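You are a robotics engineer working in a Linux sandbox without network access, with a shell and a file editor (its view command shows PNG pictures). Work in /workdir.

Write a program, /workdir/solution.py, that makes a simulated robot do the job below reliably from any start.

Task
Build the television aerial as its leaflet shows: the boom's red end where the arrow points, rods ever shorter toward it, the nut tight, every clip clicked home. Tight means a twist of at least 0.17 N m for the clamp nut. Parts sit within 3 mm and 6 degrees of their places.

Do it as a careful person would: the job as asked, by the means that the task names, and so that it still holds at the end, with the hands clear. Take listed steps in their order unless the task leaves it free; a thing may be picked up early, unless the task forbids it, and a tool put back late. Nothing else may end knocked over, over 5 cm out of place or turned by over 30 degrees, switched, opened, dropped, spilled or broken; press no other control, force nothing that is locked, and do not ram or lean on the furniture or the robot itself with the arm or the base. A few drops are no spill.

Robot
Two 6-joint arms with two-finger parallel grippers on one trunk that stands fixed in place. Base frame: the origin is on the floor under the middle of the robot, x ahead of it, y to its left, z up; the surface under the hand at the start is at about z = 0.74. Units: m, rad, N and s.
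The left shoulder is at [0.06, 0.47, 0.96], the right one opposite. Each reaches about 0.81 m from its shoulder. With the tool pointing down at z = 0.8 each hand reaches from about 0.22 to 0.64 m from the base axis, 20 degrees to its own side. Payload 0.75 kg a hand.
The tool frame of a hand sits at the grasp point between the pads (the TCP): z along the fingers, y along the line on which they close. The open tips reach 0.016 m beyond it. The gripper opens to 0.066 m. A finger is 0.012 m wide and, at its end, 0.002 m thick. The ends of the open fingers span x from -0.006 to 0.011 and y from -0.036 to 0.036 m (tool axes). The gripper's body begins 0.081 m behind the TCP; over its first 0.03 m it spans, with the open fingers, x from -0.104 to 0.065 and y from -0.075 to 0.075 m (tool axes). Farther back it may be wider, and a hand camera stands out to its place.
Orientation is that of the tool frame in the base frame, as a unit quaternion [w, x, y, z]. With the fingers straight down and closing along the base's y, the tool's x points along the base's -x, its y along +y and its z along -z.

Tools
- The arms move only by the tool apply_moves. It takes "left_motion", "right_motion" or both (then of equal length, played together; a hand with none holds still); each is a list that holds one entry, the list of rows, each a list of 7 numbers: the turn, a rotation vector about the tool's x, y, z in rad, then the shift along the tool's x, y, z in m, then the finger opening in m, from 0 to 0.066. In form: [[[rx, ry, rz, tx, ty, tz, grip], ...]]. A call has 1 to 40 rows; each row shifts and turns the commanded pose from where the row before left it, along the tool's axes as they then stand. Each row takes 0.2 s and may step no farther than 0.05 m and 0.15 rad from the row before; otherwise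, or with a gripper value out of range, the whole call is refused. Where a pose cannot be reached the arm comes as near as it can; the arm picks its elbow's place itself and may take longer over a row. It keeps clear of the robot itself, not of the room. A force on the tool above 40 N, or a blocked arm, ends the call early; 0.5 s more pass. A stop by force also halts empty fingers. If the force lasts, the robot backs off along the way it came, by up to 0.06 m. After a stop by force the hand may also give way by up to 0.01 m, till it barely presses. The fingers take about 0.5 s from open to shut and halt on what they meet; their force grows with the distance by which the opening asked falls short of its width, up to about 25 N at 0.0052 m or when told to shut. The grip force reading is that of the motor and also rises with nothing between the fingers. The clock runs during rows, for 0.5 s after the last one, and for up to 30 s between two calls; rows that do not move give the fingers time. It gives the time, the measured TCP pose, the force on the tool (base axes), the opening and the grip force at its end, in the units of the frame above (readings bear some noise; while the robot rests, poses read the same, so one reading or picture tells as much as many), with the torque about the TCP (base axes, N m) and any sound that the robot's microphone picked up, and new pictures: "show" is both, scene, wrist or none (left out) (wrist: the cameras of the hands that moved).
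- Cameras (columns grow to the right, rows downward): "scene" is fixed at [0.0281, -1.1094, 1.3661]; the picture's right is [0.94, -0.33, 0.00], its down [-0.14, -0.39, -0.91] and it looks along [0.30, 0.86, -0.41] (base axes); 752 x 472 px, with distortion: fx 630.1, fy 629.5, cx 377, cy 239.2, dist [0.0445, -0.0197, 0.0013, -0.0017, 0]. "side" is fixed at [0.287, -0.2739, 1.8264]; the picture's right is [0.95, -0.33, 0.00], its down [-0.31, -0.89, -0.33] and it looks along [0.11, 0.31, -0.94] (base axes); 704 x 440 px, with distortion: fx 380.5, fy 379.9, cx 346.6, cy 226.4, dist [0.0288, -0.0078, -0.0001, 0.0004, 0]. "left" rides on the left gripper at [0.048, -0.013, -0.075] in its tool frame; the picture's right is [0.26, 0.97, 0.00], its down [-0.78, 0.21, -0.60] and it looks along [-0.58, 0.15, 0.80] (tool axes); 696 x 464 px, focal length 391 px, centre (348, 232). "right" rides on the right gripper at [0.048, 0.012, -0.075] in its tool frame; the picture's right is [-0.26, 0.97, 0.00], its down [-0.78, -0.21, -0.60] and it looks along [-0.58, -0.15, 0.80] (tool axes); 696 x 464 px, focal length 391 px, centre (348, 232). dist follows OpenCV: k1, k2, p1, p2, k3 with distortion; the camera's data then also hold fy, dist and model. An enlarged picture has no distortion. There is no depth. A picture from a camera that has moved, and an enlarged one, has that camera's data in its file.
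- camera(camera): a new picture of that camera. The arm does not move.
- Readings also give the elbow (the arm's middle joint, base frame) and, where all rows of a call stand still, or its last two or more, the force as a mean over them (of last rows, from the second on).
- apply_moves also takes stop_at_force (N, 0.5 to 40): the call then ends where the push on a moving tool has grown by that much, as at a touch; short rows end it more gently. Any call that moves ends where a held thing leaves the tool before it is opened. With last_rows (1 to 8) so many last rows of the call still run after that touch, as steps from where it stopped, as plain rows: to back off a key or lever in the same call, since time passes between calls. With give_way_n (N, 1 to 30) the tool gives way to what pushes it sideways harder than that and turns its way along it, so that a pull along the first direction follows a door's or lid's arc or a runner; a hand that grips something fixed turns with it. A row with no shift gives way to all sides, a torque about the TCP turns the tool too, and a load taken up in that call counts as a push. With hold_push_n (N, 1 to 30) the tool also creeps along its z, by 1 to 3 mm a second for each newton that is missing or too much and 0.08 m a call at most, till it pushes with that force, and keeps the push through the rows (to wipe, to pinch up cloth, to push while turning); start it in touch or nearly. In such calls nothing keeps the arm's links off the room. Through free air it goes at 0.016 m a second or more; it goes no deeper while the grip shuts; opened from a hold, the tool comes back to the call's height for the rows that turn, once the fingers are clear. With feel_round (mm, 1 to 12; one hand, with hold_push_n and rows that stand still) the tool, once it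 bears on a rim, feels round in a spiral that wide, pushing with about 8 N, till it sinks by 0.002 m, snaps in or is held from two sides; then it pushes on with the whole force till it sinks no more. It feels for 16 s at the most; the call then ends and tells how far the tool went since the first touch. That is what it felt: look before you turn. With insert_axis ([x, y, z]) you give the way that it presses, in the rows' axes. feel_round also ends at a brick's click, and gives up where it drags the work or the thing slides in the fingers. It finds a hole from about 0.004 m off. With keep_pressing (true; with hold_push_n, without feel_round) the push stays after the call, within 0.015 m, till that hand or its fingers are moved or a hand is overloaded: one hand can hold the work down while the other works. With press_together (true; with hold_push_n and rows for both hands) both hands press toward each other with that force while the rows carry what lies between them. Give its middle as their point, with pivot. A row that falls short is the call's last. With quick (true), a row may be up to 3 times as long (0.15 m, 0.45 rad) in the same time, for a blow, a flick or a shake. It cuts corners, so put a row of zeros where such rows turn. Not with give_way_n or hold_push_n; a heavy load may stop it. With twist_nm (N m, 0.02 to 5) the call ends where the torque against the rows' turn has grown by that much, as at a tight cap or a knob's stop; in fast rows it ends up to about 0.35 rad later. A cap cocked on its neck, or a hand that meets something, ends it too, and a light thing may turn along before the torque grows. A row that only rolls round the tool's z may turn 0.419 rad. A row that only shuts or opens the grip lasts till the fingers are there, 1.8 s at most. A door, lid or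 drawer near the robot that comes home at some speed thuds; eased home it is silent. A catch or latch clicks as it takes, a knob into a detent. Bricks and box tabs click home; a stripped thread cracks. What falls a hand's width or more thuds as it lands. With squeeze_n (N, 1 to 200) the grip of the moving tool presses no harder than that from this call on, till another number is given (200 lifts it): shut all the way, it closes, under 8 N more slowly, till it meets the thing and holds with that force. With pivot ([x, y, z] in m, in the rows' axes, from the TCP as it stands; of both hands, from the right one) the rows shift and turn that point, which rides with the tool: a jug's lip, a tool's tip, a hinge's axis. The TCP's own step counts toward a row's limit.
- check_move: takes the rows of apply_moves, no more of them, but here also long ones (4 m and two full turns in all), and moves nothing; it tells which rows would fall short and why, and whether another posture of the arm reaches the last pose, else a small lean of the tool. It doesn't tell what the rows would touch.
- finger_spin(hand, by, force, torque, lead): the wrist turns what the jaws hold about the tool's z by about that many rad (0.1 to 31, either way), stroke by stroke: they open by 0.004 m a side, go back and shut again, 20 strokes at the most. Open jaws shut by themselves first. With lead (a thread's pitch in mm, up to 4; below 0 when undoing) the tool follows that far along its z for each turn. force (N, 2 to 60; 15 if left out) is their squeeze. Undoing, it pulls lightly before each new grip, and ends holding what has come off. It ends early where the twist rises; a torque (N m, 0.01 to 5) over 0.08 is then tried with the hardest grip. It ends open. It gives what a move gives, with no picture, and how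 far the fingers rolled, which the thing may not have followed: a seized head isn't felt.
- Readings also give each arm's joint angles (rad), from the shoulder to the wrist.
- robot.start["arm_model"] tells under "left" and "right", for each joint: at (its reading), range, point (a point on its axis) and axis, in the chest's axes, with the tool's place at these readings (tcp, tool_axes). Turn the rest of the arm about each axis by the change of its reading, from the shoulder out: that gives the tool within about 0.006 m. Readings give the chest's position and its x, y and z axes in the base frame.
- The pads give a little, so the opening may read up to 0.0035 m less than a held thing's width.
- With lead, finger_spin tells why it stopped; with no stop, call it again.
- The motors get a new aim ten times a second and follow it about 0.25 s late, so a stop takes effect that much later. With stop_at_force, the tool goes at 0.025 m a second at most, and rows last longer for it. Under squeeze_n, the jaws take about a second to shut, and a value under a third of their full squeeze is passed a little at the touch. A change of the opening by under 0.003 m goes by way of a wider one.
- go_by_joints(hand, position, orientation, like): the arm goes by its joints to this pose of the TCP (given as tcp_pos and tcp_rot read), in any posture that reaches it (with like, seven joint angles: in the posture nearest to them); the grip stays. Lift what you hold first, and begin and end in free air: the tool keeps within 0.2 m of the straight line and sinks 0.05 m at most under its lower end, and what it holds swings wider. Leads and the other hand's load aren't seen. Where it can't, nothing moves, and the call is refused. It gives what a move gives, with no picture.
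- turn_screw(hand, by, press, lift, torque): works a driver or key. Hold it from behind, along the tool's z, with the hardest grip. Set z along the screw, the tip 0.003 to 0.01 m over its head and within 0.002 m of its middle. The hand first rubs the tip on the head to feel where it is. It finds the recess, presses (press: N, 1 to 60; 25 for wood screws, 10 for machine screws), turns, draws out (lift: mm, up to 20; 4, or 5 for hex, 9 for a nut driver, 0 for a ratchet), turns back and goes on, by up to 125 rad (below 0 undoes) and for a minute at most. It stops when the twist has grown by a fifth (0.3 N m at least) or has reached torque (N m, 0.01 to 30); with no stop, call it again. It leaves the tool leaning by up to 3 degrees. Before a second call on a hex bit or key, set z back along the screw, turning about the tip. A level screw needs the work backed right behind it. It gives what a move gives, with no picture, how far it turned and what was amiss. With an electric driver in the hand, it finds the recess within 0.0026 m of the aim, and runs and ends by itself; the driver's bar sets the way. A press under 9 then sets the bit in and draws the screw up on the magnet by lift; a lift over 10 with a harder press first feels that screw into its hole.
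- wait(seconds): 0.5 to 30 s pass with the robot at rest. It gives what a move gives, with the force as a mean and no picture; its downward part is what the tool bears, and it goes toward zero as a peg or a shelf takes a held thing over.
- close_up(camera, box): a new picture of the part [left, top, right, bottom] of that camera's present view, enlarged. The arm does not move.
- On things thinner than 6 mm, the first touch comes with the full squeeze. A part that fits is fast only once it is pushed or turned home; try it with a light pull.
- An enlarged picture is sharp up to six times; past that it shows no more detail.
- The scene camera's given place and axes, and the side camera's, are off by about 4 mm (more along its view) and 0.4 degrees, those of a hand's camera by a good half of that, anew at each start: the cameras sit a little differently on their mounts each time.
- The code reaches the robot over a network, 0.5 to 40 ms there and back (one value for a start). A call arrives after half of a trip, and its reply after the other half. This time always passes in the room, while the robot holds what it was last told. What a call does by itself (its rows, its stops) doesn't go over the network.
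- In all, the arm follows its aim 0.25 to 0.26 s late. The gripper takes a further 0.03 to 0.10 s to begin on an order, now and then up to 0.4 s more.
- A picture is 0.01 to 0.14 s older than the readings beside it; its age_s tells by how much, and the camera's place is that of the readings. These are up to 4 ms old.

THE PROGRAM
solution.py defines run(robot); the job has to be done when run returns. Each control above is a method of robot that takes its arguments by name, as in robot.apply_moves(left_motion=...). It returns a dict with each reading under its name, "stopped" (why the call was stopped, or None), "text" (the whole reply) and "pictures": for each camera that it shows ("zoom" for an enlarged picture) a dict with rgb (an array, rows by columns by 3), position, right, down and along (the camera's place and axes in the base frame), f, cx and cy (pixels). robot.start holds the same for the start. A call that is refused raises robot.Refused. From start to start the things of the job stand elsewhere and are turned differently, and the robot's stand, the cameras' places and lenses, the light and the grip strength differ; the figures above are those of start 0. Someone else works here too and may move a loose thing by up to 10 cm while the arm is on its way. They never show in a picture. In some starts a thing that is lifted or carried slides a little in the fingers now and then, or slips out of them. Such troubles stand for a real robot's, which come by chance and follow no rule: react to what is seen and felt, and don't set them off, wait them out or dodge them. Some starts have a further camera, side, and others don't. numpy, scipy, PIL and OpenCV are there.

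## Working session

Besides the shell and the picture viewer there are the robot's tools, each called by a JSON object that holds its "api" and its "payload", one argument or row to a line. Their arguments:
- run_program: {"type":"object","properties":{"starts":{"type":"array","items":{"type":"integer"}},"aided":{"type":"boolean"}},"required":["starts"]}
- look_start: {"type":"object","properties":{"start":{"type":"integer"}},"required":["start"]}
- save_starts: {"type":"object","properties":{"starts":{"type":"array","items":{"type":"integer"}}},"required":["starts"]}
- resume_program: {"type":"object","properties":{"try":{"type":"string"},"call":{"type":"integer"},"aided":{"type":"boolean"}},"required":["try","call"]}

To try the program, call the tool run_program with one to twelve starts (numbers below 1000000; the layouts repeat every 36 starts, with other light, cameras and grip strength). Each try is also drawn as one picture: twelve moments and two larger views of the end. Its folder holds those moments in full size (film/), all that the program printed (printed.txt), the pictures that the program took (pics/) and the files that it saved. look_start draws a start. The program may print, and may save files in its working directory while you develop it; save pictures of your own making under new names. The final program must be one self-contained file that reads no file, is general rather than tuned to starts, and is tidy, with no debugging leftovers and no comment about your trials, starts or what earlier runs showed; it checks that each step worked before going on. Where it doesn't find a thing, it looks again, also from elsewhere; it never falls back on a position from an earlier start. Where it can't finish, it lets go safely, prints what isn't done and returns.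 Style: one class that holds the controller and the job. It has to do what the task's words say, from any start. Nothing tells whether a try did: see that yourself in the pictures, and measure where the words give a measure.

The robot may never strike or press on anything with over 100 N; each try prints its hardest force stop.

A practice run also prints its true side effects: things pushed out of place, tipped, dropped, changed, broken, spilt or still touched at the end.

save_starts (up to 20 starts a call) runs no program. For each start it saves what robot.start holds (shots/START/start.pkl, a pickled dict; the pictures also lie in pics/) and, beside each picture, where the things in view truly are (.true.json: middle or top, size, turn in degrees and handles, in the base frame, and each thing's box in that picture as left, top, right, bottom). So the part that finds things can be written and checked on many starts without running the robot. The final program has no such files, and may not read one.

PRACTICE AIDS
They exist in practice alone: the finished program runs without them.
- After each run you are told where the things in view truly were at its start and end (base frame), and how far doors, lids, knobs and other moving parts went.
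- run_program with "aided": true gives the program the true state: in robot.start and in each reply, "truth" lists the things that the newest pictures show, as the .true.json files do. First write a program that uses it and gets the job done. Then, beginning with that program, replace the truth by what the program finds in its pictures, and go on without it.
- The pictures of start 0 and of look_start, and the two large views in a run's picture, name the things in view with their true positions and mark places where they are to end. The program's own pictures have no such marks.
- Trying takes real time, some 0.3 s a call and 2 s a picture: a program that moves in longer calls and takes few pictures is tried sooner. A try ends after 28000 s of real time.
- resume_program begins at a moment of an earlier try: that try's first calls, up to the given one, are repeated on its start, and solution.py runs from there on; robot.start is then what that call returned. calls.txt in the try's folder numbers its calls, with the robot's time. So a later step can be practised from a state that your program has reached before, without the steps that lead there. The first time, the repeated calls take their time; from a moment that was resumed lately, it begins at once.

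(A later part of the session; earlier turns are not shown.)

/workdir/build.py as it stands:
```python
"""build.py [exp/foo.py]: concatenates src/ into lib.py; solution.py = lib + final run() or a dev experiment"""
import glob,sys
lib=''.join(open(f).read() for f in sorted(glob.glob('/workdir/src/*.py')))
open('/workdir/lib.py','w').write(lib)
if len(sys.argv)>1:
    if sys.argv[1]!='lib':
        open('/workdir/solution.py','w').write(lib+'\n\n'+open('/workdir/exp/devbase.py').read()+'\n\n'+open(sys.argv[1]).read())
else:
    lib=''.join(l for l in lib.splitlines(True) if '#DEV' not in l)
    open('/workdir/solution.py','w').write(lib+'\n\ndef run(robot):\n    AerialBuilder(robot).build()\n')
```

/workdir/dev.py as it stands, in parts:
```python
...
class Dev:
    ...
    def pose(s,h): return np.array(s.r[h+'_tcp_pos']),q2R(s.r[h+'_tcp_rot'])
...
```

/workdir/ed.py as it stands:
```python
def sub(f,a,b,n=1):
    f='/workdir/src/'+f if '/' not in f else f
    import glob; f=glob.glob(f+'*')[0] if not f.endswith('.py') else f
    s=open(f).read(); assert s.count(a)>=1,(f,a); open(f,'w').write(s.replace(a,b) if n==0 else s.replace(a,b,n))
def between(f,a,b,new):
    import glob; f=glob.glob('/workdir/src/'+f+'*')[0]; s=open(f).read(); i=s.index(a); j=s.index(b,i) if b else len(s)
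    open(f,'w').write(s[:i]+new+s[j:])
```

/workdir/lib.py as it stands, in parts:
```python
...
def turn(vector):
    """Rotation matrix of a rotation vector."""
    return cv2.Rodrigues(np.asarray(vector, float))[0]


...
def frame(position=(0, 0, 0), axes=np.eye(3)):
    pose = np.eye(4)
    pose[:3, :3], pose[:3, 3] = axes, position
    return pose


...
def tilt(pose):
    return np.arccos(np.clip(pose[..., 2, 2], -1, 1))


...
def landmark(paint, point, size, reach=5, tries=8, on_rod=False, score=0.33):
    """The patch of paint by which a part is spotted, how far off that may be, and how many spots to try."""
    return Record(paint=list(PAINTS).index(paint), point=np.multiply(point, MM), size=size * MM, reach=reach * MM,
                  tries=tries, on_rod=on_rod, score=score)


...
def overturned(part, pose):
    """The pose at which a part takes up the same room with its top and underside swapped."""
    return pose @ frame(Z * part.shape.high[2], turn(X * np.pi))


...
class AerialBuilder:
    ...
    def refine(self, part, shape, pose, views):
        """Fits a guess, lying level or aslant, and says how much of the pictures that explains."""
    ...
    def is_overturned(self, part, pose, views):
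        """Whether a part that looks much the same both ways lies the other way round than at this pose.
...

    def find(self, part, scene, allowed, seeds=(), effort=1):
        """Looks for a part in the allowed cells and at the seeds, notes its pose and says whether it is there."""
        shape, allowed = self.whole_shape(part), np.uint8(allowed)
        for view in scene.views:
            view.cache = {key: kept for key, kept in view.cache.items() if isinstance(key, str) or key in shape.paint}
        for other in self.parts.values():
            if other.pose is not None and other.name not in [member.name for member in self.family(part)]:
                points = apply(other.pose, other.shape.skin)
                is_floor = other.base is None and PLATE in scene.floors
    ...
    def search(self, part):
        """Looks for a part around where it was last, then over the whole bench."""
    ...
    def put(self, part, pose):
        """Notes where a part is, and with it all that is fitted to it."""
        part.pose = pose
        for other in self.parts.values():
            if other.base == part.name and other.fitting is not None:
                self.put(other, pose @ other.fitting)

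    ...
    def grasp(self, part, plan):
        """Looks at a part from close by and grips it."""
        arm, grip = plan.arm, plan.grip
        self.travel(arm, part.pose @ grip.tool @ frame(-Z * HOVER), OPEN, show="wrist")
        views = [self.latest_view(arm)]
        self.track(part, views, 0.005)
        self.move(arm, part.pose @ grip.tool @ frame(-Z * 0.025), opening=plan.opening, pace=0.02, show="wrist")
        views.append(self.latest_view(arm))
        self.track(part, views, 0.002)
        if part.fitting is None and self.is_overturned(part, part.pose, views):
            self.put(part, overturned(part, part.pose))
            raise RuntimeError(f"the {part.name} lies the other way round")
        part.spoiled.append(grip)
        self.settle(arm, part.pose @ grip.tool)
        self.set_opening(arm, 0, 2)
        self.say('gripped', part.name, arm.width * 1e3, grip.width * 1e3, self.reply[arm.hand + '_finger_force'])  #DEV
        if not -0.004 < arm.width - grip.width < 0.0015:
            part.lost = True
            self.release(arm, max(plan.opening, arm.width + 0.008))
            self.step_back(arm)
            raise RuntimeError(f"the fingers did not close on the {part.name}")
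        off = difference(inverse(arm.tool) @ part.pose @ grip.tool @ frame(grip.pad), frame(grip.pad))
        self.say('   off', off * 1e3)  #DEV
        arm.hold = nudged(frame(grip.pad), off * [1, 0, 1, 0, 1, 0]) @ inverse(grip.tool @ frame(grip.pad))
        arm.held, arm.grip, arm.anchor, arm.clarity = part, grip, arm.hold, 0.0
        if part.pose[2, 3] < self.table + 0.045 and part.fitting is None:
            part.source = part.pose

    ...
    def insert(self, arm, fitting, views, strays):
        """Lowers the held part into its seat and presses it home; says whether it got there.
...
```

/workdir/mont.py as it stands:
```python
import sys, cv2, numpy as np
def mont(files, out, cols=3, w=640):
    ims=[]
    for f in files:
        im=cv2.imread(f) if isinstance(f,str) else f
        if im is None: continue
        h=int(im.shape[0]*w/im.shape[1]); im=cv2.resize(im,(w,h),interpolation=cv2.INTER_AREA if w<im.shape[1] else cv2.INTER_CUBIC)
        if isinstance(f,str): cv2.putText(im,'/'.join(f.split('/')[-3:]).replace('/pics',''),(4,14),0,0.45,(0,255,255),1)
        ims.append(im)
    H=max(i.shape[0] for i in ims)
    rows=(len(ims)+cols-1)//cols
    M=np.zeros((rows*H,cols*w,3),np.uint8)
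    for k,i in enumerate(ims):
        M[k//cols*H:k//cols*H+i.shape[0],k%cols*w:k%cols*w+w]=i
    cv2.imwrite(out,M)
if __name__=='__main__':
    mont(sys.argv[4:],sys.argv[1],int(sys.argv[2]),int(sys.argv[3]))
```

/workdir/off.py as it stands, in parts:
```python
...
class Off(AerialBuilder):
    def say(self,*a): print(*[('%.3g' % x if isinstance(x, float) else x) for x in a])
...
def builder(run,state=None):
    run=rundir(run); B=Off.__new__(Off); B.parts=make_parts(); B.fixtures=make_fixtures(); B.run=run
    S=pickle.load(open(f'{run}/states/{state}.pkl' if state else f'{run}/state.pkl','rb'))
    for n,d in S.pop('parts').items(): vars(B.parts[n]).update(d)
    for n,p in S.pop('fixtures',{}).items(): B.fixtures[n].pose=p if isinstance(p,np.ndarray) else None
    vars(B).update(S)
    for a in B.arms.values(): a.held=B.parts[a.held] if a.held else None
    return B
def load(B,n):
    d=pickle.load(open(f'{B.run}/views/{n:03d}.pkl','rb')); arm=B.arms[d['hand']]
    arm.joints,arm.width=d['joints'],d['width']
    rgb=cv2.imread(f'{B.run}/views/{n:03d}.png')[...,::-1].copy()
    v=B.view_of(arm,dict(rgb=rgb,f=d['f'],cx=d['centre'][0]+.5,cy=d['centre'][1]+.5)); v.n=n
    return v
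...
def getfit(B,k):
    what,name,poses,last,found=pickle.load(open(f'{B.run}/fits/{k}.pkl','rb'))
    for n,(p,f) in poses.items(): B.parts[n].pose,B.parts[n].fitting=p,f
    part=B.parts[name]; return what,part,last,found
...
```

```bash
cd /workdir && cat src/10_parts.py && cat troll.py
```

```text
# --------------------------------------------------------------- the parts
# Each part is drawn upright, with its origin at the middle of its underside and x along the boom.

BOOM_HOLES = {"bracket": -191, "dipole": -137, "brown": -91.3, "red": -46.3, "nut": 0, "orange": 42,
              "yellow": 75, "green": 108, "blue": 141, "purple": 174, "grey": 207}
DIRECTOR_LENGTHS = {"red": 149, "brown": 156, "orange": 142, "yellow": 135, "green": 128, "blue": 121,
                    "purple": 114, "grey": 107}
HALF_TURNS = (0, np.pi)
ANY_TURN = np.radians(np.arange(0, 360, 20))
TIPS = [axis * angle for axis in (X, -X, Y, -Y) for angle in (0.11, 0.22)]
# The nut slides down its stud until it is this far over the washer; from there on it is screwed.
THREAD, PITCH, STROKE = 0.0065, 0.001, 5.4
# The twist at which the nut is tight, what the wrist's friction may add to its reading, and the reading aimed at.
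TIGHT, WRIST_FRICTION, AMPLE = 0.17, 0.12, 0.36


def clip_pieces(length, paint):
    """The two legs and the peg with which a part clips onto the boom."""
    legs = [prism(np.multiply([(9.4, 0), (11.55, 0), (11.55, 9.1), (7.8, 9.1), (7.8, 1.5)], (side, 1)),
                  0, both(length), paint, 0.15) for side in (-1, 1)]
    return [*legs, prism(circle(6, count=12), 2, (3, 9.1), paint)]


def rod_pieces(length, paint):
    end = length / 2
    return [block(12.05, 23.1, (9.1, 20.9), paint, 0.7), *clip_pieces(12.1, paint),
            tube((0, 5.7 - end, 15), (0, end - 5.7, 15), 5.9, "rod"),
            *[tube((0, side * (end - 5.7), 15), (0, side * end, 15), 6.4, paint) for side in (-1, 1)]]


def foot_pieces():
    wall = [(8, 59), (12, 59), (12, 66), (9.6, 66), (8, 64.4)]
    arrow = [(44.7, -4.8), (58.3, -4.8), (58.3, -12.5), (73.2, 0), (58.3, 12.5), (58.3, 4.8), (44.7, 4.8)]
    tip = [np.c_[circle(diameter, count=12), [height] * 12] for diameter, height in ((6, 87), (4.6, 88))]
    return [block(179.4, 113.2, (3, 20.9), "black", 6), block(32, 23.7, (20.9, 59), "black", 0.5),
            *[prism(np.multiply(wall, (side, 1)), 0, both(32), "black") for side in (-1, 1)],
            prism(circle(6, count=12), 2, (59, 87), "metal"), solid(*tip, "metal"),
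            prism(circle(11.2, (0, -40.1), 6), 2, (20.9, 23.4), "metal"),
            prism(circle(5.1, (0, -40.1), 12), 2, (23.4, 35.3), "metal"),
            mark(np.add(arrow, (0, -32.3)), 21.1, "red")]


def boom_pieces():
    return [block((-211, 214), 15.1, (0, 15.1), "metal", 0.1), block((214, 224), 14.6, (0.2, 14.8), "red", 0.7),
            block((-217, -211), 14.6, (0.2, 14.8), "black", 0.7),
            *[mark(circle(6.6, (x, 0), 12), height, "metal", facing)
              for x in BOOM_HOLES.values() for height, facing in ((15.1, 1), (0, -1))]]


def dipole_pieces():
    bend = [(12 * np.cos(angle), 68 + 12 * np.sin(angle), 11) for angle in np.linspace(0, np.pi, 6)]
    loop = [(12, -21, 11), (12, -80, 11), (-2, -80, 11), (-12, -71, 11), (-12, -21, 11)]
    wires = ([(12, 21, 11), *bend, (-12, 21, 11)], loop)
    return [block(39, 42.9, (9.1, 13), "black", 0.6), *clip_pieces(27, "black"),
            *[block((side * 12.9, side * 16), 35.9, (13, 19.9), "black", 0.6) for side in (-1, 1)],
            *[block(25.8, (side * 14.9, side * 18), (13, 19.9), "black", 0.6) for side in (-1, 1)],
            *[tube(start, end, 3.9, "rod") for wire in wires for start, end in zip(wire, wire[1:])]]


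def bracket_pieces():
    posts = ((14, 71), (-20, 35))
    return [block(43.8, 22.9, (9.1, 15), "black", 0.6), *clip_pieces(43.8, "black"),
            *[block((x - 7.85, x + 7.85), 14.9, (15, top), "black", 0.4) for x, top in posts],
            *[mark(circle(7.2, (x, 0), 12), top, "black") for x, top in posts]]


def balun_pieces():
    return [block(24.2, 28.2, (0, 1.5), "board", 0.1), block(12, 14, (1.5, 15.6), "black", 2),
            *[block(13, (y - 0.45, y + 0.45), (1.5, 16.1), "copper") for y in (-3, -1, 1, 3)]]


def cover_pieces():
    mouth = np.multiply([(1, 1), (-1, 1), (-1, -1), (1, -1)], (16.3, 18.3))
    return [block(39, 42.9, (0, 20.8), "white", 0.7), mark(mouth, 0, "white", -1)]


def nut_pieces():
    return [prism(circle(19.4), 2, (0, 6.3), "black"), prism(circle(21.9), 2, (6.3, 16), "black"),
            mark(circle(6.6), 16, "black"), mark(circle(6.6), 0, "black", -1)]


def grips_at(point, closing, width, around=None, depth=4.5, above=-np.inf, cost=0.0, seats=True):
    """The ways to hold a part at a point (mm): between two faces, or anywhere around an axis.

    The fingertips reach beyond the point by the depth, but stay above a height. Some grips do not serve to seat it."""
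    grips = []
    for spin in np.radians((0, 180) if around is None else np.arange(0, 360, 10 + 10 * around[2])):
        across = turn((Z if closing[2] == 0 else X) * spin if around is None else around * spin) @ closing
        first = unit(np.cross(across, Z if abs(across[2]) < 0.99 else X))
        for lean in np.radians(np.arange(0, 360, 7.5)):
            forward = turn(across * lean) @ first
            if around is None or around[2] or abs(forward @ around) < 0.6:
                axes = np.array([np.cross(across, forward), across, forward]).T
                pad = np.array([PAD_MIDDLE, 0, FINGER_END - depth * MM])
                tool = frame(np.multiply(point, MM) - axes @ pad, axes)
                tool[2, 3] += max(above * MM - lowest_of_hand(tool, 0)[0], 0)
                grips += [Record(hand=hand, tool=tool, pad=pad, width=width * MM, cost=cost, seats=seats)
                          for hand in range(len(HANDS))]
    return grips


def landmark(paint, point, size, reach=5, tries=8, on_rod=False, score=0.33):
    """The patch of paint by which a part is spotted, how far off that may be, and how many spots to try."""
    return Record(paint=list(PAINTS).index(paint), point=np.multiply(point, MM), size=size * MM, reach=reach * MM,
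                  tries=tries, on_rod=on_rod, score=score)


def part_of(name, pieces, spotted_by, grips, base=None, seat=(0, 0, 0), entry=6.5, turns=(0,), sides=(),
            slants=(), clicks=True, push=12, tips=TIPS, lean=np.pi):
    """A part: how it looks and is held, where it sits on its base, and how far it slides in to get there.

    The turns about z are those that leave it the same. The sides and slants are other ways in which it can lie,
    and the tips are tilts from which it falls upright. It is pressed home with no more than the push, by a hand
    that leans no more than the lean."""
    grips = Record(**{field: np.array([vars(grip)[field] for grip in grips]) for field in vars(grips[0])})
    grips.seats &= np.pi - tilt(grips.tool) < lean
    return Record(name=name, pieces=pieces, shape=shape_of(*pieces), landmark=spotted_by, grips=grips, base=base,
                  seat=frame(np.multiply(seat, MM)), entry=entry * MM, turns=turns, sides=sides,
                  slants=[unit(Z + 0.55 * way) for way in slants], clicks=clicks, push=push, tips=tips,
                  pose=None, fitting=None, source=None, lost=False, shifts=0, spoiled=[], mirages=[])


def overturned(part, pose):
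    """The pose at which a part takes up the same room with its top and underside swapped."""
    return pose @ frame(Z * part.shape.high[2], turn(X * np.pi))


def make_fixtures():
    """The things that the parts are laid out on."""
    ribs = [block(50, (y - 5, y + 5), (8, 16), "wood") for y in (-120, 120)]
    shapes = {"pink mat": shape_of(block(327, 177, (0, 8), "pink", 1), block((-144, -104), 7, (8, 16), "pink")),
              "cream mat": shape_of(block(327, 175, (0, 8), "cream", 1)),
              "cradle": shape_of(block(50, 279.5, (0, 8), "wood", 0.5), *ribs)}
    return {name: Record(name=name, shape=shape, pose=None) for name, shape in shapes.items()}


def make_parts():
    """The parts, in the order of the leaflet."""
    def rod(name, length, paint, base, seat):
        grips = grips_at((0, 0, 17), X, 12, depth=3.5, above=13.5)
        for y in (-26, 26):
            grips += grips_at((0, y, 15), X, 6, around=Y, depth=2.5, cost=4, seats=False)
        spotted_by = landmark(paint, (0, 0, 14), 16, 7.5, 10, True, 0.36 if paint in ("grey", "white") else 0.25)
        return part_of(name, rod_pieces(length, paint), spotted_by, grips, base, seat, turns=HALF_TURNS, sides=(X, -Z))

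    # The bracket hides the aerial from a camera that faces away from it.
    astride = grips_at((0, 0, 12), Y, 23)
    for grip in astride:
        grip.cost += 3 * (grip.tool[0, 0] > 0)
    parts = [
        part_of("foot", foot_pieces(), landmark("red", (59, -32, 21), 16, tries=12, score=0.42),
                grips_at((0, 0, 50), Y, 24, depth=7) + grips_at((0, 0, 50), X, 32, depth=7), clicks=False),
        part_of("knob", [prism(circle(22.1), 2, (0, 16.1), "white", 0.8), mark(circle(5.6, count=12), 0, "white", -1)],
                landmark("white", (0, 0, 10), 22, tries=16, score=0.5), grips_at((0, 0, 7), Y, 22, around=Z, depth=4),
                "foot", (0, -40.1, 24.3), 11.5, ANY_TURN, (X,), (X,), push=14, lean=0.45),
        part_of("boom", boom_pieces(), landmark("red", (219, 0, 8), 12, tries=12, score=0.5),
                grips_at((0, 0, 13.5), Y, 15, depth=3.5) + grips_at((0, 0, 7.5), Z, 15, depth=1, seats=False),
                "foot", (0, 0, 59.2), 29, sides=(Y,), clicks=False, push=8, tips=(0.66 * X, -0.66 * X)),
        part_of("washer", [prism(circle(12), 2, (0, 1.6), "metal"), mark(circle(6.6), 1.6, "metal")],
                landmark("metal", (0, 0, 1), 11, tries=40), grips_at((0, 0, 0.8), Y, 12, around=Z, depth=2.5),
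                "foot", (0, 0, 74.3), 14, ANY_TURN, clicks=False, push=0),
        part_of("nut", nut_pieces(), landmark("black", (0, 0, 10), 22, score=0.45),
                grips_at((0, 0, 12), Y, 22, around=Z, depth=4),
                "foot", (0, 0, 75.9 + THREAD / MM), 5.5, ANY_TURN, (X,), (X,), clicks=False, push=6),
        *[rod(paint + " director", length, paint, "boom", (BOOM_HOLES[paint], 0, 6))
          for paint, length in DIRECTOR_LENGTHS.items()],
        part_of("dipole", dipole_pieces(), landmark("black", (0, 0, 14), 40, score=0.4),
                grips_at((0, 0, 11), Y, 43, depth=4) + grips_at((0, 0, 11.5), X, 39, depth=2.5, cost=1, seats=False),
                "boom", (BOOM_HOLES["dipole"], 0, 6)),
        part_of("balun", balun_pieces(), landmark("board", (0, 0, 2), 26, reach=7.5, score=0.2),
                grips_at((0, 0, 12.5), Y, 14, depth=4) + grips_at((0, 0, 12.5), X, 13, depth=4, cost=0.5),
                "dipole", (0, 0, 13), 7, HALF_TURNS, slants=(X, Y), clicks=False, push=4),
        part_of("cover", cover_pieces(), landmark("white", (0, 0, 14), 40, reach=7.5, score=0.5),
                grips_at((0, 0, 14), X, 39) + grips_at((0, 0, 14), Y, 43),
                "dipole", (0, 0, 13), 7, HALF_TURNS, (X, Y), lean=0.6),
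        part_of("bracket", bracket_pieces(), landmark("black", (3, 0, 20), 28, reach=12.5, score=0.4),
                astride + grips_at((14, 0, 45), X, 15.7, depth=3, cost=1, seats=False),
                "boom", (BOOM_HOLES["bracket"], 0, 6), sides=(Y, -Y, X)),
        rod("low reflector", 175, "white", "bracket", (-20, 0, 25.9)),
        rod("high reflector", 175, "white", "bracket", (14, 0, 61.9)),
    ]
    return {part.name: part for part in parts}


# ---------------------------------------------------------------- the bench

TABLE = 0.74
HOVER = 0.07
# How long the job may take, and how many tries in a row may fail.
TIME_ALLOWED, TRIES = 4000, 10
# The moment about its post that the foot bears before it tips.
TIPPING = 1.6
# How far the fingertips may be planned to reach below the bench, which they then graze.
GRAZE = 0.002
CELL = 0.002
BENCH = np.dstack(np.meshgrid(np.arange(0.2, 0.82, CELL), np.arange(-0.72, 0.72, CELL), 0, indexing="ij"))
# The heights at which things lie: the bench, the mats and their ribs. What falls may also land on the foot's plate.
FLOORS, PLATE = (0, 0.008, 0.016), 0.021
# The top of the pink mat's rib, on which the washer is laid out.
RIB = np.array([-0.124, 0, 0.016])
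# The value of an edge map where nothing can be seen: as good as a poor edge.
BLANK = 60
# Survey stations: x and sideways distance of the spot looked at, range, yaw and lean of the tool.
SURVEY = ((0.36, 0.20, 0.33, 0.3, -0.35), (0.30, 0.16, 0.28, -0.1, -0.1), (0.34, 0.02, 0.33, 0.9, -0.3),
          (0.41, 0.08, 0.28, 0.2, 0.0), (0.54, 0.02, 0.36, 0.6, -0.05), (0.60, 0.16, 0.33, -0.3, 0.05),
          (0.66, 0.30, 0.29, 0.3, 0.1), (0.62, 0.34, 0.32, 0.9, 0.0), (0.56, 0.44, 0.28, 1.5, 0.1),
          (0.56, 0.48, 0.32, -0.2, -0.15), (0.36, 0.50, 0.32, -1.2, -0.3), (0.30, 0.50, 0.28, 0.1, -0.1),
          (0.30, 0.38, 0.28, 1.0, -0.1), (0.40, 0.34, 0.30, -0.7, -0.25))

# Looks around a spot: how far beyond and beside it, and the yaw and lean of the tool.
CLOSE_LOOKS = ((0, 0, 0, -0.3), (0, 0.06, 0.8, -0.2), (0.05, 0, 0, 0.1), (0, -0.06, -0.8, -0.2), (-0.06, 0, 0.3, -0.5))
# All the room that the leaflet and the neighbour's instruments may take up, with y from the middle of this job's place.
LEAFLET = shape_of(prism([(665, 0), (900, 0), (900, 260), (770, 260)], 1, (-250, 250), "white"))
NEIGHBOUR = shape_of(block((490, 800), (485, 800), (0, 55), "white"), block((585, 800), (490, 800), (0, 110), "white"))


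def cells_of(points):
    """The index of the bench's cells that these points lie over."""
    cells = np.round((points[..., :2] - BENCH[0, 0, :2]) / CELL).astype(int)
    return tuple(np.moveaxis(np.clip(cells, 0, np.subtract(BENCH.shape[:2], 1)), -1, 0))


def spread_over(xs, ys, yaws):
    """Level poses at all these places and headings."""
    turned = [turn(Z * yaw) for yaw in yaws]
    return np.array([frame((x, y, 0), axes) for x in xs for y in ys for axes in turned])


def glide(start, goals, count=9):
    """For each goal, level poses along the straight way to it."""
    shares = np.linspace(0, 1, count)[:, None]
    turns = wrap(heading(goals) - heading(start))[:, None, None] * shares * Z
    poses = np.tile(start, (len(goals), count, 1, 1))
    poses[..., :3, :3] = Rotation.from_rotvec(turns.reshape(-1, 3)).as_matrix().reshape(-1, count, 3, 3) @ start[:3, :3]
    poses[..., :2, 3] += shares * (goals[:, None, :2, 3] - start[:2, 3])
    return poses


def widened(cells, margin):
    """A map of the bench in which each cell has the greatest value within a margin."""
    size = 2 * round(margin / CELL) + 1
    return cv2.dilate(np.float32(cells), cv2.getStructuringElement(cv2.MORPH_ELLIPSE, (size, size)))
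from off import *
import re
for run in sys.argv[1:]:
    B=builder(run); out=[]; t0=time.time()
    for l in open(B.run+'/log.txt'):
        m=re.search(r' f(\d+) track (\w+ director|\w+ reflector) v \[(\d+), (\d+)\] (\S+)',l)
        if not m or float(m[5])<0.15: continue
        what,p,last,found=getfit(B,int(m[1]))
        if p.fitting is not None: continue
        views=[load(B,int(m[3])),load(B,int(m[4]))]; pose=found.seen[-1]
        axis=frame(Z*0.015); ms=[B.refine(p,p.shape,pose@axis@frame(axes=turn(Y*a*np.pi/2))@inverse(axis),views).merit for a in range(4)]
        out.append('%s%s %.0f/%.0f%s'%(p.name[:3],'(side)'*bool(tilt(pose)>1),ms[0],max(ms[1:]),' !!f'+m[1] if max(ms[1:])>ms[0]-5 else ''))
    print(run[-11:],'%.1f'%((time.time()-t0)/max(len(out),1)),' '.join(out),flush=True)
```

```bash
cd /workdir && cat src/55_fit.py && cat rep.sh && cat exp/full.py && cat exp/devbase.py && ls runs | tail -20; df -h /workdir | tail -1
```

```text
    # -------------------------------------------------- fitting shapes to views

    def outline(self, shape, pose, view, spacing):
        """Points on the edges of a shape that face the camera, so many pixels apart."""
        towards = apply(inverse(pose), view.camera[:3, 3]) - (shape.start + shape.end) / 2
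        first, second = (shape.first * towards).sum(1) > 0, (shape.second * towards).sum(1) > 0
        rim = first != second
        shown = np.flatnonzero(rim | (first & second & ~shape.smooth))
        along, towards, corner = (shape.end - shape.start)[shown], towards[shown], shape.corner[shown]
        across = np.cross(along, towards) / (towards ** 2).sum(1, keepdims=True)
        lengths = np.linalg.norm(across, axis=1) * view.f
        ends = np.cumsum(lengths)
        marks = np.arange(spacing / 2, ends[-1], spacing)
        index = np.searchsorted(ends, marks)
        across = unit(across) * np.where((across * corner).sum(1, keepdims=True) < 0, -1, 1)
        bulge = np.where(rim[shown, None], across, unit(corner)) - corner
        edge, share = shown[index], (ends[index] - marks) / lengths[index]
        points = shape.start[edge] + share[:, None] * along[index] + shape.rounding[edge] * bulge[index]
        world = apply(pose, points)
        pixels = self.project(view, world)
        normals = unit((across[index] @ pose[:3, :3].T @ view.camera[:3, :3])[:, :2])
        inside = np.all((pixels > 4) & (pixels < view.size - 5), axis=1)
        inside &= np.linalg.norm(world - view.camera[:3, 3], axis=1) > 0.045
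        return pick(Record(edge=edge, world=world, pixels=pixels, normals=normals,
                           rim=rim[edge], flat=shape.flat[edge], paint=shape.paint[edge]), inside)

    @staticmethod
    def fingers(tool, width):
        """The shape and pose of both fingers."""
        return [(shape, tool @ frame(Y * side * width / 2)) for side, shape in FINGERS.items()]

    @staticmethod
    def hidden(view, points, bodies):
        """Which points these shapes, at their poses, hide from the camera."""
        eye, result = view.camera[:3, 3], np.zeros(len(points), bool)
        rays = unit(points - eye)
        for shape, pose in bodies:
            close = ~result & (np.linalg.norm(np.cross(rays, apply(pose, shape.centre) - eye), axis=1) < shape.radius)
            if close.any():
                back = inverse(pose)
                result[close] = hides(shape, apply(back, points[close]), apply(back, eye))
        return result

    def free_mask(self, view):
        """The part of a picture that the fingers leave free."""
        if "free" not in view.cache:
            mask = np.full(view.size[::-1], 255, np.uint8)
            for shape, pose in self.fingers(view.tool, view.width):
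                for corners in shape.corners:
                    hull = cv2.convexHull(np.int32(self.project(view, apply(pose, corners))))
                    cv2.fillConvexPoly(mask, hull, 0)
            view.cache["free"] = mask
        return view.cache["free"]

    def gain(self, view):
        """The factors that rid a picture of its colour cast and bring it to a standard exposure."""
        if "gain" not in view.cache:
            pixels = view.rgb[::4, ::4][self.free_mask(view)[::4, ::4] > 0] / view.arm.cast
            view.cache["gain"] = np.float32(np.clip(160 / np.percentile(pixels.mean(1), 70), 0.7, 1.3) / view.arm.cast)
        return view.cache["gain"]

    def colours(self, view):
        return view.rgb * self.gain(view)

    def find_edges(self, view, outline, reach):
        """Across each point of an outline: where the picture has edges, and how well each suits."""
        steps = np.arange(-reach - 4, reach + 5)
        along = outline.normals[:, ::-1] * [1.3, -1.3]
        grid = np.float32(outline.pixels[:, None] + outline.normals[:, None] * steps[:, None])
        strips = [cv2.remap(view.rgb, grid + np.float32(along * side)[:, None], None, cv2.INTER_LINEAR,
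                            borderMode=cv2.BORDER_REPLICATE) * self.gain(view) for side in (-1, 0, 1)]
        profile = sum(strips) / 3
        slope = np.sqrt(((profile[:, 2:] - profile[:, :-2]) ** 2).mean(2))
        skew = np.sqrt(((strips[2] - strips[0])[:, 4:-4] ** 2).mean(2))
        before, middle, after = slope[:, 2:-4], slope[:, 3:-3], slope[:, 4:-2]
        offsets = steps[4:-4] + (after - before) / np.maximum(2 * (2 * middle - before - after), 1e-3)
        contrast = np.maximum(middle - np.minimum(slope[:, :-6], slope[:, 6:]) - 0.5 * skew, 0) ** 2
        merit = contrast / (contrast + 0.5 * profile[:, 4:-4].mean(2) + 4) * ((middle > before) & (middle >= after))
        like = likeness(profile, outline.paint[:, None])
        inner, outer = like[:, 2:-6], like[:, 6:-2]
        suits = np.where(outline.rim[:, None], inner, np.where(
            outline.flat[:, None], np.maximum(inner, outer), np.minimum(inner, outer)))
        return np.clip(offsets, -reach - 1, reach + 1), merit * suits

    @staticmethod
    def pixel_slopes(view, outline, origin):
        """How far each outline point moves across its edge as the pose is nudged."""
        local = (outline.world - view.camera[:3, 3]) @ view.camera[:3, :3]
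        depth = -(outline.normals * local[:, :2]).sum(1) / local[:, 2]
        push = (np.c_[outline.normals, depth] * view.f / local[:, 2:]) @ view.camera[:3, :3].T
        return np.c_[push, np.cross(outline.world - origin, push)]

    def visible_outline(self, shape, pose, view, around, spacing=4):
        outline = self.outline(shape, pose, view, spacing)
        return pick(outline, ~self.hidden(view, outline.world, [(shape, pose), *around, *view.blockers]))

    def fit(self, shape, pose, views, weight, around=(), reaches=(9, 5, 3), slack=VIEW_SLACK):
        """The pose at which a shape's edges best meet those in the views; the weight is that of the first pose.

        Each view may differ from the common pose by its slack, and show the shape a little swollen by glare."""
        prior, own, slack = pose, np.zeros((len(views), 7)), np.r_[slack, GLARE] ** 2
        for reach in reaches:
            evidence = []
            for index, view in enumerate(views):
                outline = self.visible_outline(shape, nudged(pose, own[index, :6]), view, around, max(reach * 0.6, 3))
                if len(outline.edge) > 2:
                    slopes = np.c_[self.pixel_slopes(view, outline, pose[:3, 3]), outline.rim]
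                    offsets, merit = self.find_edges(view, outline, reach)
                    evidence.append((index, outline, slopes, offsets + slopes[:, :6] @ own[index, :6, None], merit))
            step = np.zeros(7)
            for share in (0.7, 0.55, 0.4, 0.3, 0.25):
                width, total, pull, each = max(share * reach, 0.8), weight, weight @ difference(prior, pose), []
                for index, outline, slopes, offsets, merit in evidence:
                    votes = merit * np.exp(-0.5 * ((offsets - (slopes @ (step + own[index]))[:, None]) / width) ** 2)
                    weighted = slopes.T * PAINT_TRUST[outline.paint] / (votes.sum(1) + 0.15) / (0.8 + width) ** 2
                    stiffness, force = weighted * votes.sum(1) @ slopes, weighted @ (votes * offsets).sum(1)
                    soften = np.linalg.inv(np.eye(7) + stiffness * slack)
                    each.append((index, soften @ stiffness, soften @ force))
                    total, pull = total + each[-1][1][:6, :6], pull + each[-1][2][:6]
                step[:6] = np.linalg.solve(total, pull)
                for index, stiffness, force in each:
                    own[index] = slack * (force - stiffness @ step)
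            pose = nudged(pose, step[:6])
        met, shown = np.zeros((2, len(views)))
        for index, outline, slopes, offsets, merit in evidence:
            best = (merit * np.exp(-0.5 * (offsets - (slopes @ (step + own[index]))[:, None]) ** 2)).max(1)
            worth = np.where(outline.rim | outline.flat, 1, 0.4) * np.sqrt(PAINT_TRUST[outline.paint])
            met[index], shown[index] = best @ worth, worth.sum()
        return Record(pose=pose, seen=[nudged(pose, step[:6]) for step in own], met=met, shown=shown,
                      score=met.sum() / (shown.sum() + 8))
#!/bin/bash
# rep.sh RUN : short report of a batch
for d in runs/$1_*; do echo "== $d $(tail -1 $d/log.txt | cut -c1-70) done:$(grep -c DONE $d/log.txt) sights:$(grep -c sight $d/log.txt)"; grep "TROUBLE\|pop\|thud\|crack\|press\|Error\|MISSING \['\|stopped\|torques" $d/log.txt | grep -v "torque grew" | cut -c1-150 | head -${2:-12}; done
def run(robot): whole(robot)
import fcntl, gc, ctypes, resource, pickle, time, os, traceback
np.set_printoptions(precision=1, suppress=True, linewidth=220)
MUTABLE = ('pose', 'fitting', 'source', 'lost', 'shifts', 'spoiled', 'mirages')
MAXT, MAXREAL = 12, 2700
class Enough(Exception): pass
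class Dev(AerialBuilder):
    def __init__(self, robot, state=None):
        self.logf = open('log.txt', 'w'); self.nview = 0; self.t0 = time.time(); self.truth = {}; self.nfit = 0; self.restored = state is not None
        for d in ('views', 'fits', 'states'): os.makedirs(d, exist_ok=True)
        if state is None: return super().__init__(robot)
        self.robot = robot; self.pops = 0; self.refitted = None; self.sited, self.sound, self.loose_place, self.clicks = False, None, np.zeros(3), 0; self.parts = make_parts()
        S = pickle.load(open(state, 'rb')); self.fixtures = make_fixtures()
        for n, d in S.pop('parts').items(): vars(self.parts[n]).update(d)
        for n, p in S.pop('fixtures').items(): self.fixtures[n].pose = p
        S.setdefault('loose_place', S.pop('pop_place', np.zeros(3))); vars(self).update(S)
        for a in self.arms.values(): a.held = self.parts[a.held] if a.held else None
        self.read(robot.start)
    def calibrate(self, views):
        self.lock = open('/tmp/aerial_lock%d' % (os.getpid() // 3 % 2), 'a'); fcntl.flock(self.lock, fcntl.LOCK_EX)
        super().calibrate(views)
    def look_over(self):
        if not self.restored:
            try: super().look_over()
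            finally: self.found = None; gc.collect(); ctypes.CDLL('libc.so.6').malloc_trim(0); self.lock.close()
            self.say('MISSING', [n for n, p in self.parts.items() if p.pose is None])
    def save(self, tag=''):
        S = {k: getattr(self, k) for k in ('table', 'station', 'tight', 'sited', 'sound', 'loose_place', 'clicks', 'pops')}
        S['arms'] = {h: Record(**{**vars(a), 'held': a.held.name if a.held else None}) for h, a in self.arms.items()}
        S['parts'] = {n: {k: getattr(p, k) for k in MUTABLE} for n, p in self.parts.items()}
        S['fixtures'] = {n: f.pose for n, f in self.fixtures.items()}
        pickle.dump(S, open('states/%d.pkl' % self.robot._n, 'wb')); pickle.dump(S, open('state.pkl', 'wb')); self.say('SAVED', tag, 'real', int(time.time() - self.t0), 'cpu', int(time.process_time()), 'MB', resource.getrusage(0).ru_maxrss // 1024)
    def seat(self, part, plan):
        super().seat(part, plan); self.say('DONE', part.name)
    troubles = 0
    def say(self, *a):
        self.say0(*a)
        if a[0] == 'TROUBLE': self.troubles += 1
        if a[0] == 'SAVED' and a[1] != 'end' and (self.troubles >= MAXT or time.time() - self.t0 > MAXREAL): raise Enough()
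    def say0(self, *a):
        print('[%s c%d]' % (self.reply.get('time_s'), self.robot._n), *[('%.3g' % x if isinstance(x, float) else x) for x in a], file=self.logf, flush=True)
    def fit(self, shape, pose, views, weight, around=(), reaches=(9, 5, 3), slack=VIEW_SLACK):
        found = super().fit(shape, pose, views, weight, around, reaches, slack)
        found.last = (pose, [getattr(v, 'n', -1) for v in views], weight, reaches, slack)
        return found
    def note(self, what, part, found, step):
        pickle.dump((what, part.name, {n: (p.pose, p.fitting) for n, p in self.parts.items()}, found.last, found), open('fits/%d.pkl' % self.nfit, 'wb'))
        self.say(' f%d' % self.nfit, what, part.name, 'v', found.last[1][-2:], '%.2f of %d' % (found.met[-1] / (found.shown[-1] + 8) if what != 'find' else found.score, found.shown[-1]), step * 1e3); self.nfit += 1
    def read(self, reply):
        super().read(reply)
        with open('readings.txt', 'a') as f:
            for h, a in self.arms.items():
                if not a.parked: print('c%d' % self.robot._n, reply['time_s'], h[0], a.tool[:3, 3] * 1e3, 'F', np.array(reply[h + '_ft_force']), 'T', np.array(reply[h + '_wrist_torque']) * 100, 'q', np.degrees(a.joints), 'w %.1f %.0f' % (a.width * 1e3, reply[h + '_finger_force']), file=f)
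        for t in reply.get('truth', []): self.truth[t['name']] = t
        extra = [l for l in reply['text'].split('\n') if not l.startswith(('left_', 'right_', 'time_s', 'chest', 'stops so far')) and 'joints allow' not in l]
        if extra or reply['stopped']: self.say('   ROBOT', extra or reply['stopped'])
    def view_of(self, arm, picture):
        v = super().view_of(arm, picture); v.n = self.nview; self.nview += 1
        cv2.imwrite('views/%03d.png' % v.n, v.rgb[..., ::-1], [cv2.IMWRITE_PNG_COMPRESSION, 1])
        pickle.dump(dict(hand=arm.hand, joints=v.joints, width=v.width, f=v.f, centre=v.centre, call=self.robot._n), open('views/%03d.pkl' % v.n, 'wb'))
        return v
def at(x, y, z, d): return frame([x, y, z], turn(Z * np.radians(d)))
def whole(robot, state=None):
    B = Dev(robot, state)
    try: B.build()
    except Enough: print('ABORT')
    except Exception: B.say(traceback.format_exc()); print('CRASH')
    B.save('end'); print('troubles', B.troubles)
048_start49
048_start51
048_start53
049_start53
050_start20
050_start21
050_start22
050_start23
050_start24
050_start25
050_start26
050_start27
051_start28
051_start29
051_start30
051_start31
051_start32
051_start56
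051_start60
051_start63
/dev/vda        252G   19G   63G  24% /
```

```bash
cd /workdir && grep -n "reflector\|TROUBLE" runs/050_start23/log.txt | cut -c1-170 | sed -n 1,90p
```

```text
16:[40.9 c15]  f12 find low reflector v [5, 13] 0.50 of 102 [0.]
17:[40.9 c15]  f13 find high reflector v [3, 9] 0.46 of 108 [0.]
697:[1118.0 c643] seat low reflector right 2.36 [   0.2    0.1 -100. ]
698:[1124.6 c644]  f374 track low reflector v [253] 0.50 of 159 [-0.   0.1 -0.8  0.8  0.7 -4.7]
699:[1126.0 c645]  f375 track low reflector v [253, 254] 0.49 of 208 [-0.3 -0.5 -0.1 -0.6 -5.3  8.6]
702:[1130.5 c648] gripped low reflector 10.8 12 32.3
704:[1132.0 c649]  f376 hold low reflector v [255] 0.38 of 213 [ 0.   0.2 -0.2  0.1  1.5 -0.5]
705:[1136.6 c651]  f377 hold low reflector v [256] 0.59 of 217 [ 0.  -0.1 -0.1  4.3  0.6  1.9]
707:[1136.6 c651] sight low reflector [-0.7  0.3 34.8  3.9  9.5 -4.3]
708:[1138.0 c653]  f379 hold low reflector v [257] 0.55 of 215 [ 0.   0.  -0.1 -1.1 -0.3 -0. ]
710:[1138.0 c653] sight low reflector [ 0.3 -1.5 18.  -2.6 -0.7  0.6]
711:[1140.6 c655]  f381 hold low reflector v [258] 0.56 of 215 [ 0.  -0.1 -0.   1.9  1.7  0.6]
713:[1140.6 c655] sight low reflector [ 1.5 -0.8  6.9 -8.  10.4  0.5]
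714:[1143.4 c658]  f383 hold low reflector v [259] 0.55 of 215 [-0.   0.   0.1 -1.1 -0.3 -0.3]
716:[1143.4 c658] sight low reflector [ -1.1   1.1  14.4  10.  -10.   -8. ]
717:[1145.7 c660]  f385 hold low reflector v [260] 0.56 of 213 [ 0.  -0.  -0.   0.8  0.8 -0.1]
719:[1145.7 c660] sight low reflector [-1.1 -0.8  7.2 -5.8  3.7  3.6]
720:[1148.5 c663]  f387 hold low reflector v [261] 0.56 of 214 [-0.   0.   0.  -1.4 -1.8 -0.7]
722:[1148.5 c663] sight low reflector [ -0.6  -3.3  16.7   0.9 -10.1  -2.4]
723:[1149.8 c665]  f389 hold low reflector v [262] 0.56 of 214 [-0.  -0.   0.   1.7  0.5  0.2]
725:[1149.8 c665] sight low reflector [-0.4 -0.5 14.2  0.2  0.8 -3. ]
726:[1152.2 c667]  f391 hold low reflector v [263] 0.55 of 215 [ 0.   0.  -0.1 -0.3  0.6  0.2]
728:[1152.2 c667] sight low reflector [ 0.1  0.6  1.1 -5.8 -3.7  0.1]
731:[1158.3 c672]  f394 check low reflector v [264] 0.63 of 160 [ 0.   0.3  0.   5.5 -1.9  1.5]
732:[1158.3 c672] DONE low reflector
734:[1158.3 c672] shift high reflector right 13 [ 435.2 -437.3  749.5] -89.6
735:[1164.3 c673]  f395 track high reflector v [265] 0.40 of 117 [ 3.2  0.2  2.1 -0.5 -0.9 11.4]
736:[1165.8 c674]  f396 track high reflector v [265, 266] 0.51 of 205 [ -1.9  -1.2   5.2   2.5  -4.2 -10.2]
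740:[1171.9 c678] gripped high reflector 4.3 6 32.3
742:[1173.5 c679]  f397 poor hold high reflector v [267] 0.35 of 197 [0.]
743:[1173.5 c679]  f398 hold high reflector v [267] 0.35 of 197 [ -0.2   0.2  -1.5 -35.4  20.7  -1.2]
744:[1181.7 c681]  f399 hold high reflector v [268] 0.47 of 200 [ -0.4  -0.2   1.2  26.5 -16.2   2.7]
745:[1187.6 c686]  f400 track high reflector v [269] 0.16 of 127 [ 1.7 -4.5 -1.4 -0.3 -0.3 -6.7]
746:[1187.6 c686]  f401 track high reflector v [269] 0.16 of 126 [  1.3  -3.4  -2.1  -5.2  -6.2 -10.2]
747:[1187.6 c686] TROUBLE the high reflector is not where it was
749:[1204.0 c691]  f402 find high reflector v [271, 274] 0.61 of 161 [0.]
750:[1204.0 c691] shift high reflector right 13.6 [ 435.2 -437.3  749.5] -89.6
751:[1222.7 c692]  f403 track high reflector v [275] 0.56 of 191 [-0.1 -0.9 -2.   1.9 -2.4 -3.3]
752:[1224.1 c693]  f404 track high reflector v [275, 276] 0.53 of 209 [-0.3  1.   0.2  1.9 -2.1  3.1]
756:[1231.6 c698] gripped high reflector 4.3 6 32
758:[1233.2 c699]  f405 hold high reflector v [277] 0.65 of 85 [-0.1 -0.  -0.3  1.6 -4.   1.1]
759:[1242.7 c701]  f406 poor hold high reflector v [278] 0.47 of 86 [0.]
760:[1242.7 c701]  f407 hold high reflector v [278] 0.47 of 86 [ 0.1  0.1  0.1  0.1 -1.6 -0.7]
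761:[1249.2 c706]  f408 track high reflector v [279] 0.50 of 190 [ 0.2 -1.5 -1.7  1.  -0.3  8.5]
763:[1249.2 c706] seat high reflector right 0.345 [   0.3    0.7 -100. ]
764:[1253.0 c707]  f409 track high reflector v [280] 0.70 of 153 [-1.1  0.1 -1.1 -2.9  2.1 -2.6]
765:[1254.4 c708]  f410 track high reflector v [280, 281] 0.69 of 206 [-0.3 -0.1 -0.7  2.7  0.2 -0.9]
767:[1257.5 c710] gripped high reflector 10.8 12 32.4
769:[1259.2 c711]  f411 hold high reflector v [282] 0.49 of 214 [-0.9  0.1 -0.6  0.6 -6.8 -2.3]
770:[1262.2 c713]  f412 hold high reflector v [283] 0.54 of 212 [-0.1  0.   0.1 -1.2 -0.9  0.2]
772:[1262.2 c713] sight high reflector [ 0.5 -1.7 30.3 -6.5  3.5  1.6]
773:[1263.4 c715]  f414 hold high reflector v [284] 0.56 of 214 [ 0.1  0.  -0.2  0.9  1.1  1. ]
775:[1263.4 c715] sight high reflector [-2.1  2.3 19.7  4.3  0.5  2.7]
776:[1264.8 c717]  f416 hold high reflector v [285] 0.53 of 213 [-0.1 -0.   0.1 -0.7 -0.9 -0.1]
778:[1264.8 c717] sight high reflector [-0.6 -0.5 12.3 -0.  -0.8  3.1]
779:[1267.0 c719]  f418 hold high reflector v [286] 0.53 of 213 [ 0.  -0.  -0.1  0.5  0.5  0.1]
781:[1267.0 c719] sight high reflector [ 0.5  0.1  0.5 -1.9  2.3  0.2]
784:[1272.5 c724]  f421 check high reflector v [287] 0.62 of 159 [-0.  -0.2  0.1 -3.7 -4.9 -4.2]
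785:[1272.5 c724] DONE high reflector
```

```bash
cd /workdir && cat > tmp/e74.py <<'EOF'
import sys; sys.path.insert(0,'/workdir')
from ed import *
sub('57', '''    def find(self, part, scene, allowed, seeds=(), effort=1):''', '''    def other_lie(self, part, views):
        """The pose of a part if close views show it to lie another way round than was thought, else None."""
        if not part.landmark.on_rod:
            return overturned(part, part.pose) if self.is_overturned(part, part.pose, views) else None
        rolls = [frame(Z * ROD_HEIGHT, turn(Y * angle)) @ frame(-Z * ROD_HEIGHT) for angle in np.arange(4) * np.pi / 2]
        this, *others = (self.refine(part, part.shape, part.pose @ roll, views) for roll in rolls)
        best = max(others, key=lambda found: found.merit)
        self.say('   rolls', this.merit, best.merit)  #DEV
        return best.pose if best.merit > 1.2 * max(this.merit, 25) else None

    def find(self, part, scene, allowed, seeds=(), effort=1):''')
sub('70', '''        if part.fitting is None and self.is_overturned(part, part.pose, views):
            self.put(part, overturned(part, part.pose))
            raise RuntimeError(f"the {part.name} lies the other way round")
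''', '''        lie = self.other_lie(part, views) if part.fitting is None else None
        if lie is not None:
            self.put(part, lie)
            raise RuntimeError(f"the {part.name} lies another way round")
''')
sub('10', '''HALF_TURNS = (0, np.pi)
''', '''ROD_HEIGHT = 0.015
HALF_TURNS = (0, np.pi)
''')
EOF
python3 tmp/e74.py && python3 build.py lib && export OMP_NUM_THREADS=1 && cat > tmp/t_lie.py <<'EOF'
from off import *
import re
for run,fs in (('050_start23',[396,375,404,410]),('051_start56',[274])):
    B=builder(run)
    for l in open(B.run+'/log.txt'):
        m=re.search(r' f(\d+) track (\w+ director|\w+ reflector) v \[(\d+), (\d+)\] (\S+)',l)
        if not m or int(m[1]) not in fs: continue
        what,p,last,found=getfit(B,int(m[1]))
        views=[load(B,int(m[3])),load(B,int(m[4]))]; p.pose=found.seen[-1]
        t=time.time(); r=B.other_lie(p,views); print(run,m[1],tilt(p.pose),None if r is None else (tilt(r),r[:3,3]-p.pose[:3,3]),time.time()-t)
EOF
python3 tmp/t_lie.py
```

```text
   rolls 126 93.3
050_start23 375 0.005925428855938255 None 0.1962878704071045
   rolls 128 171
050_start23 396 1.576730458846163 (np.float64(0.00819866444145681), array([-0.01, -0.01, -0.02])) 0.17708730697631836
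   rolls 168 132
050_start23 404 1.5749594503519087 None 0.1930677890777588
   rolls 205 153
050_start23 410 0.002176905155862061 None 0.19288992881774902
   rolls 92.5 101
051_start56 274 0.40351249370855513 None 0.10864377021789551
```

```bash
cd /workdir && python3 build.py exp/full.py && cp -r src tmp/src_0640
```

```text
(no output)
```

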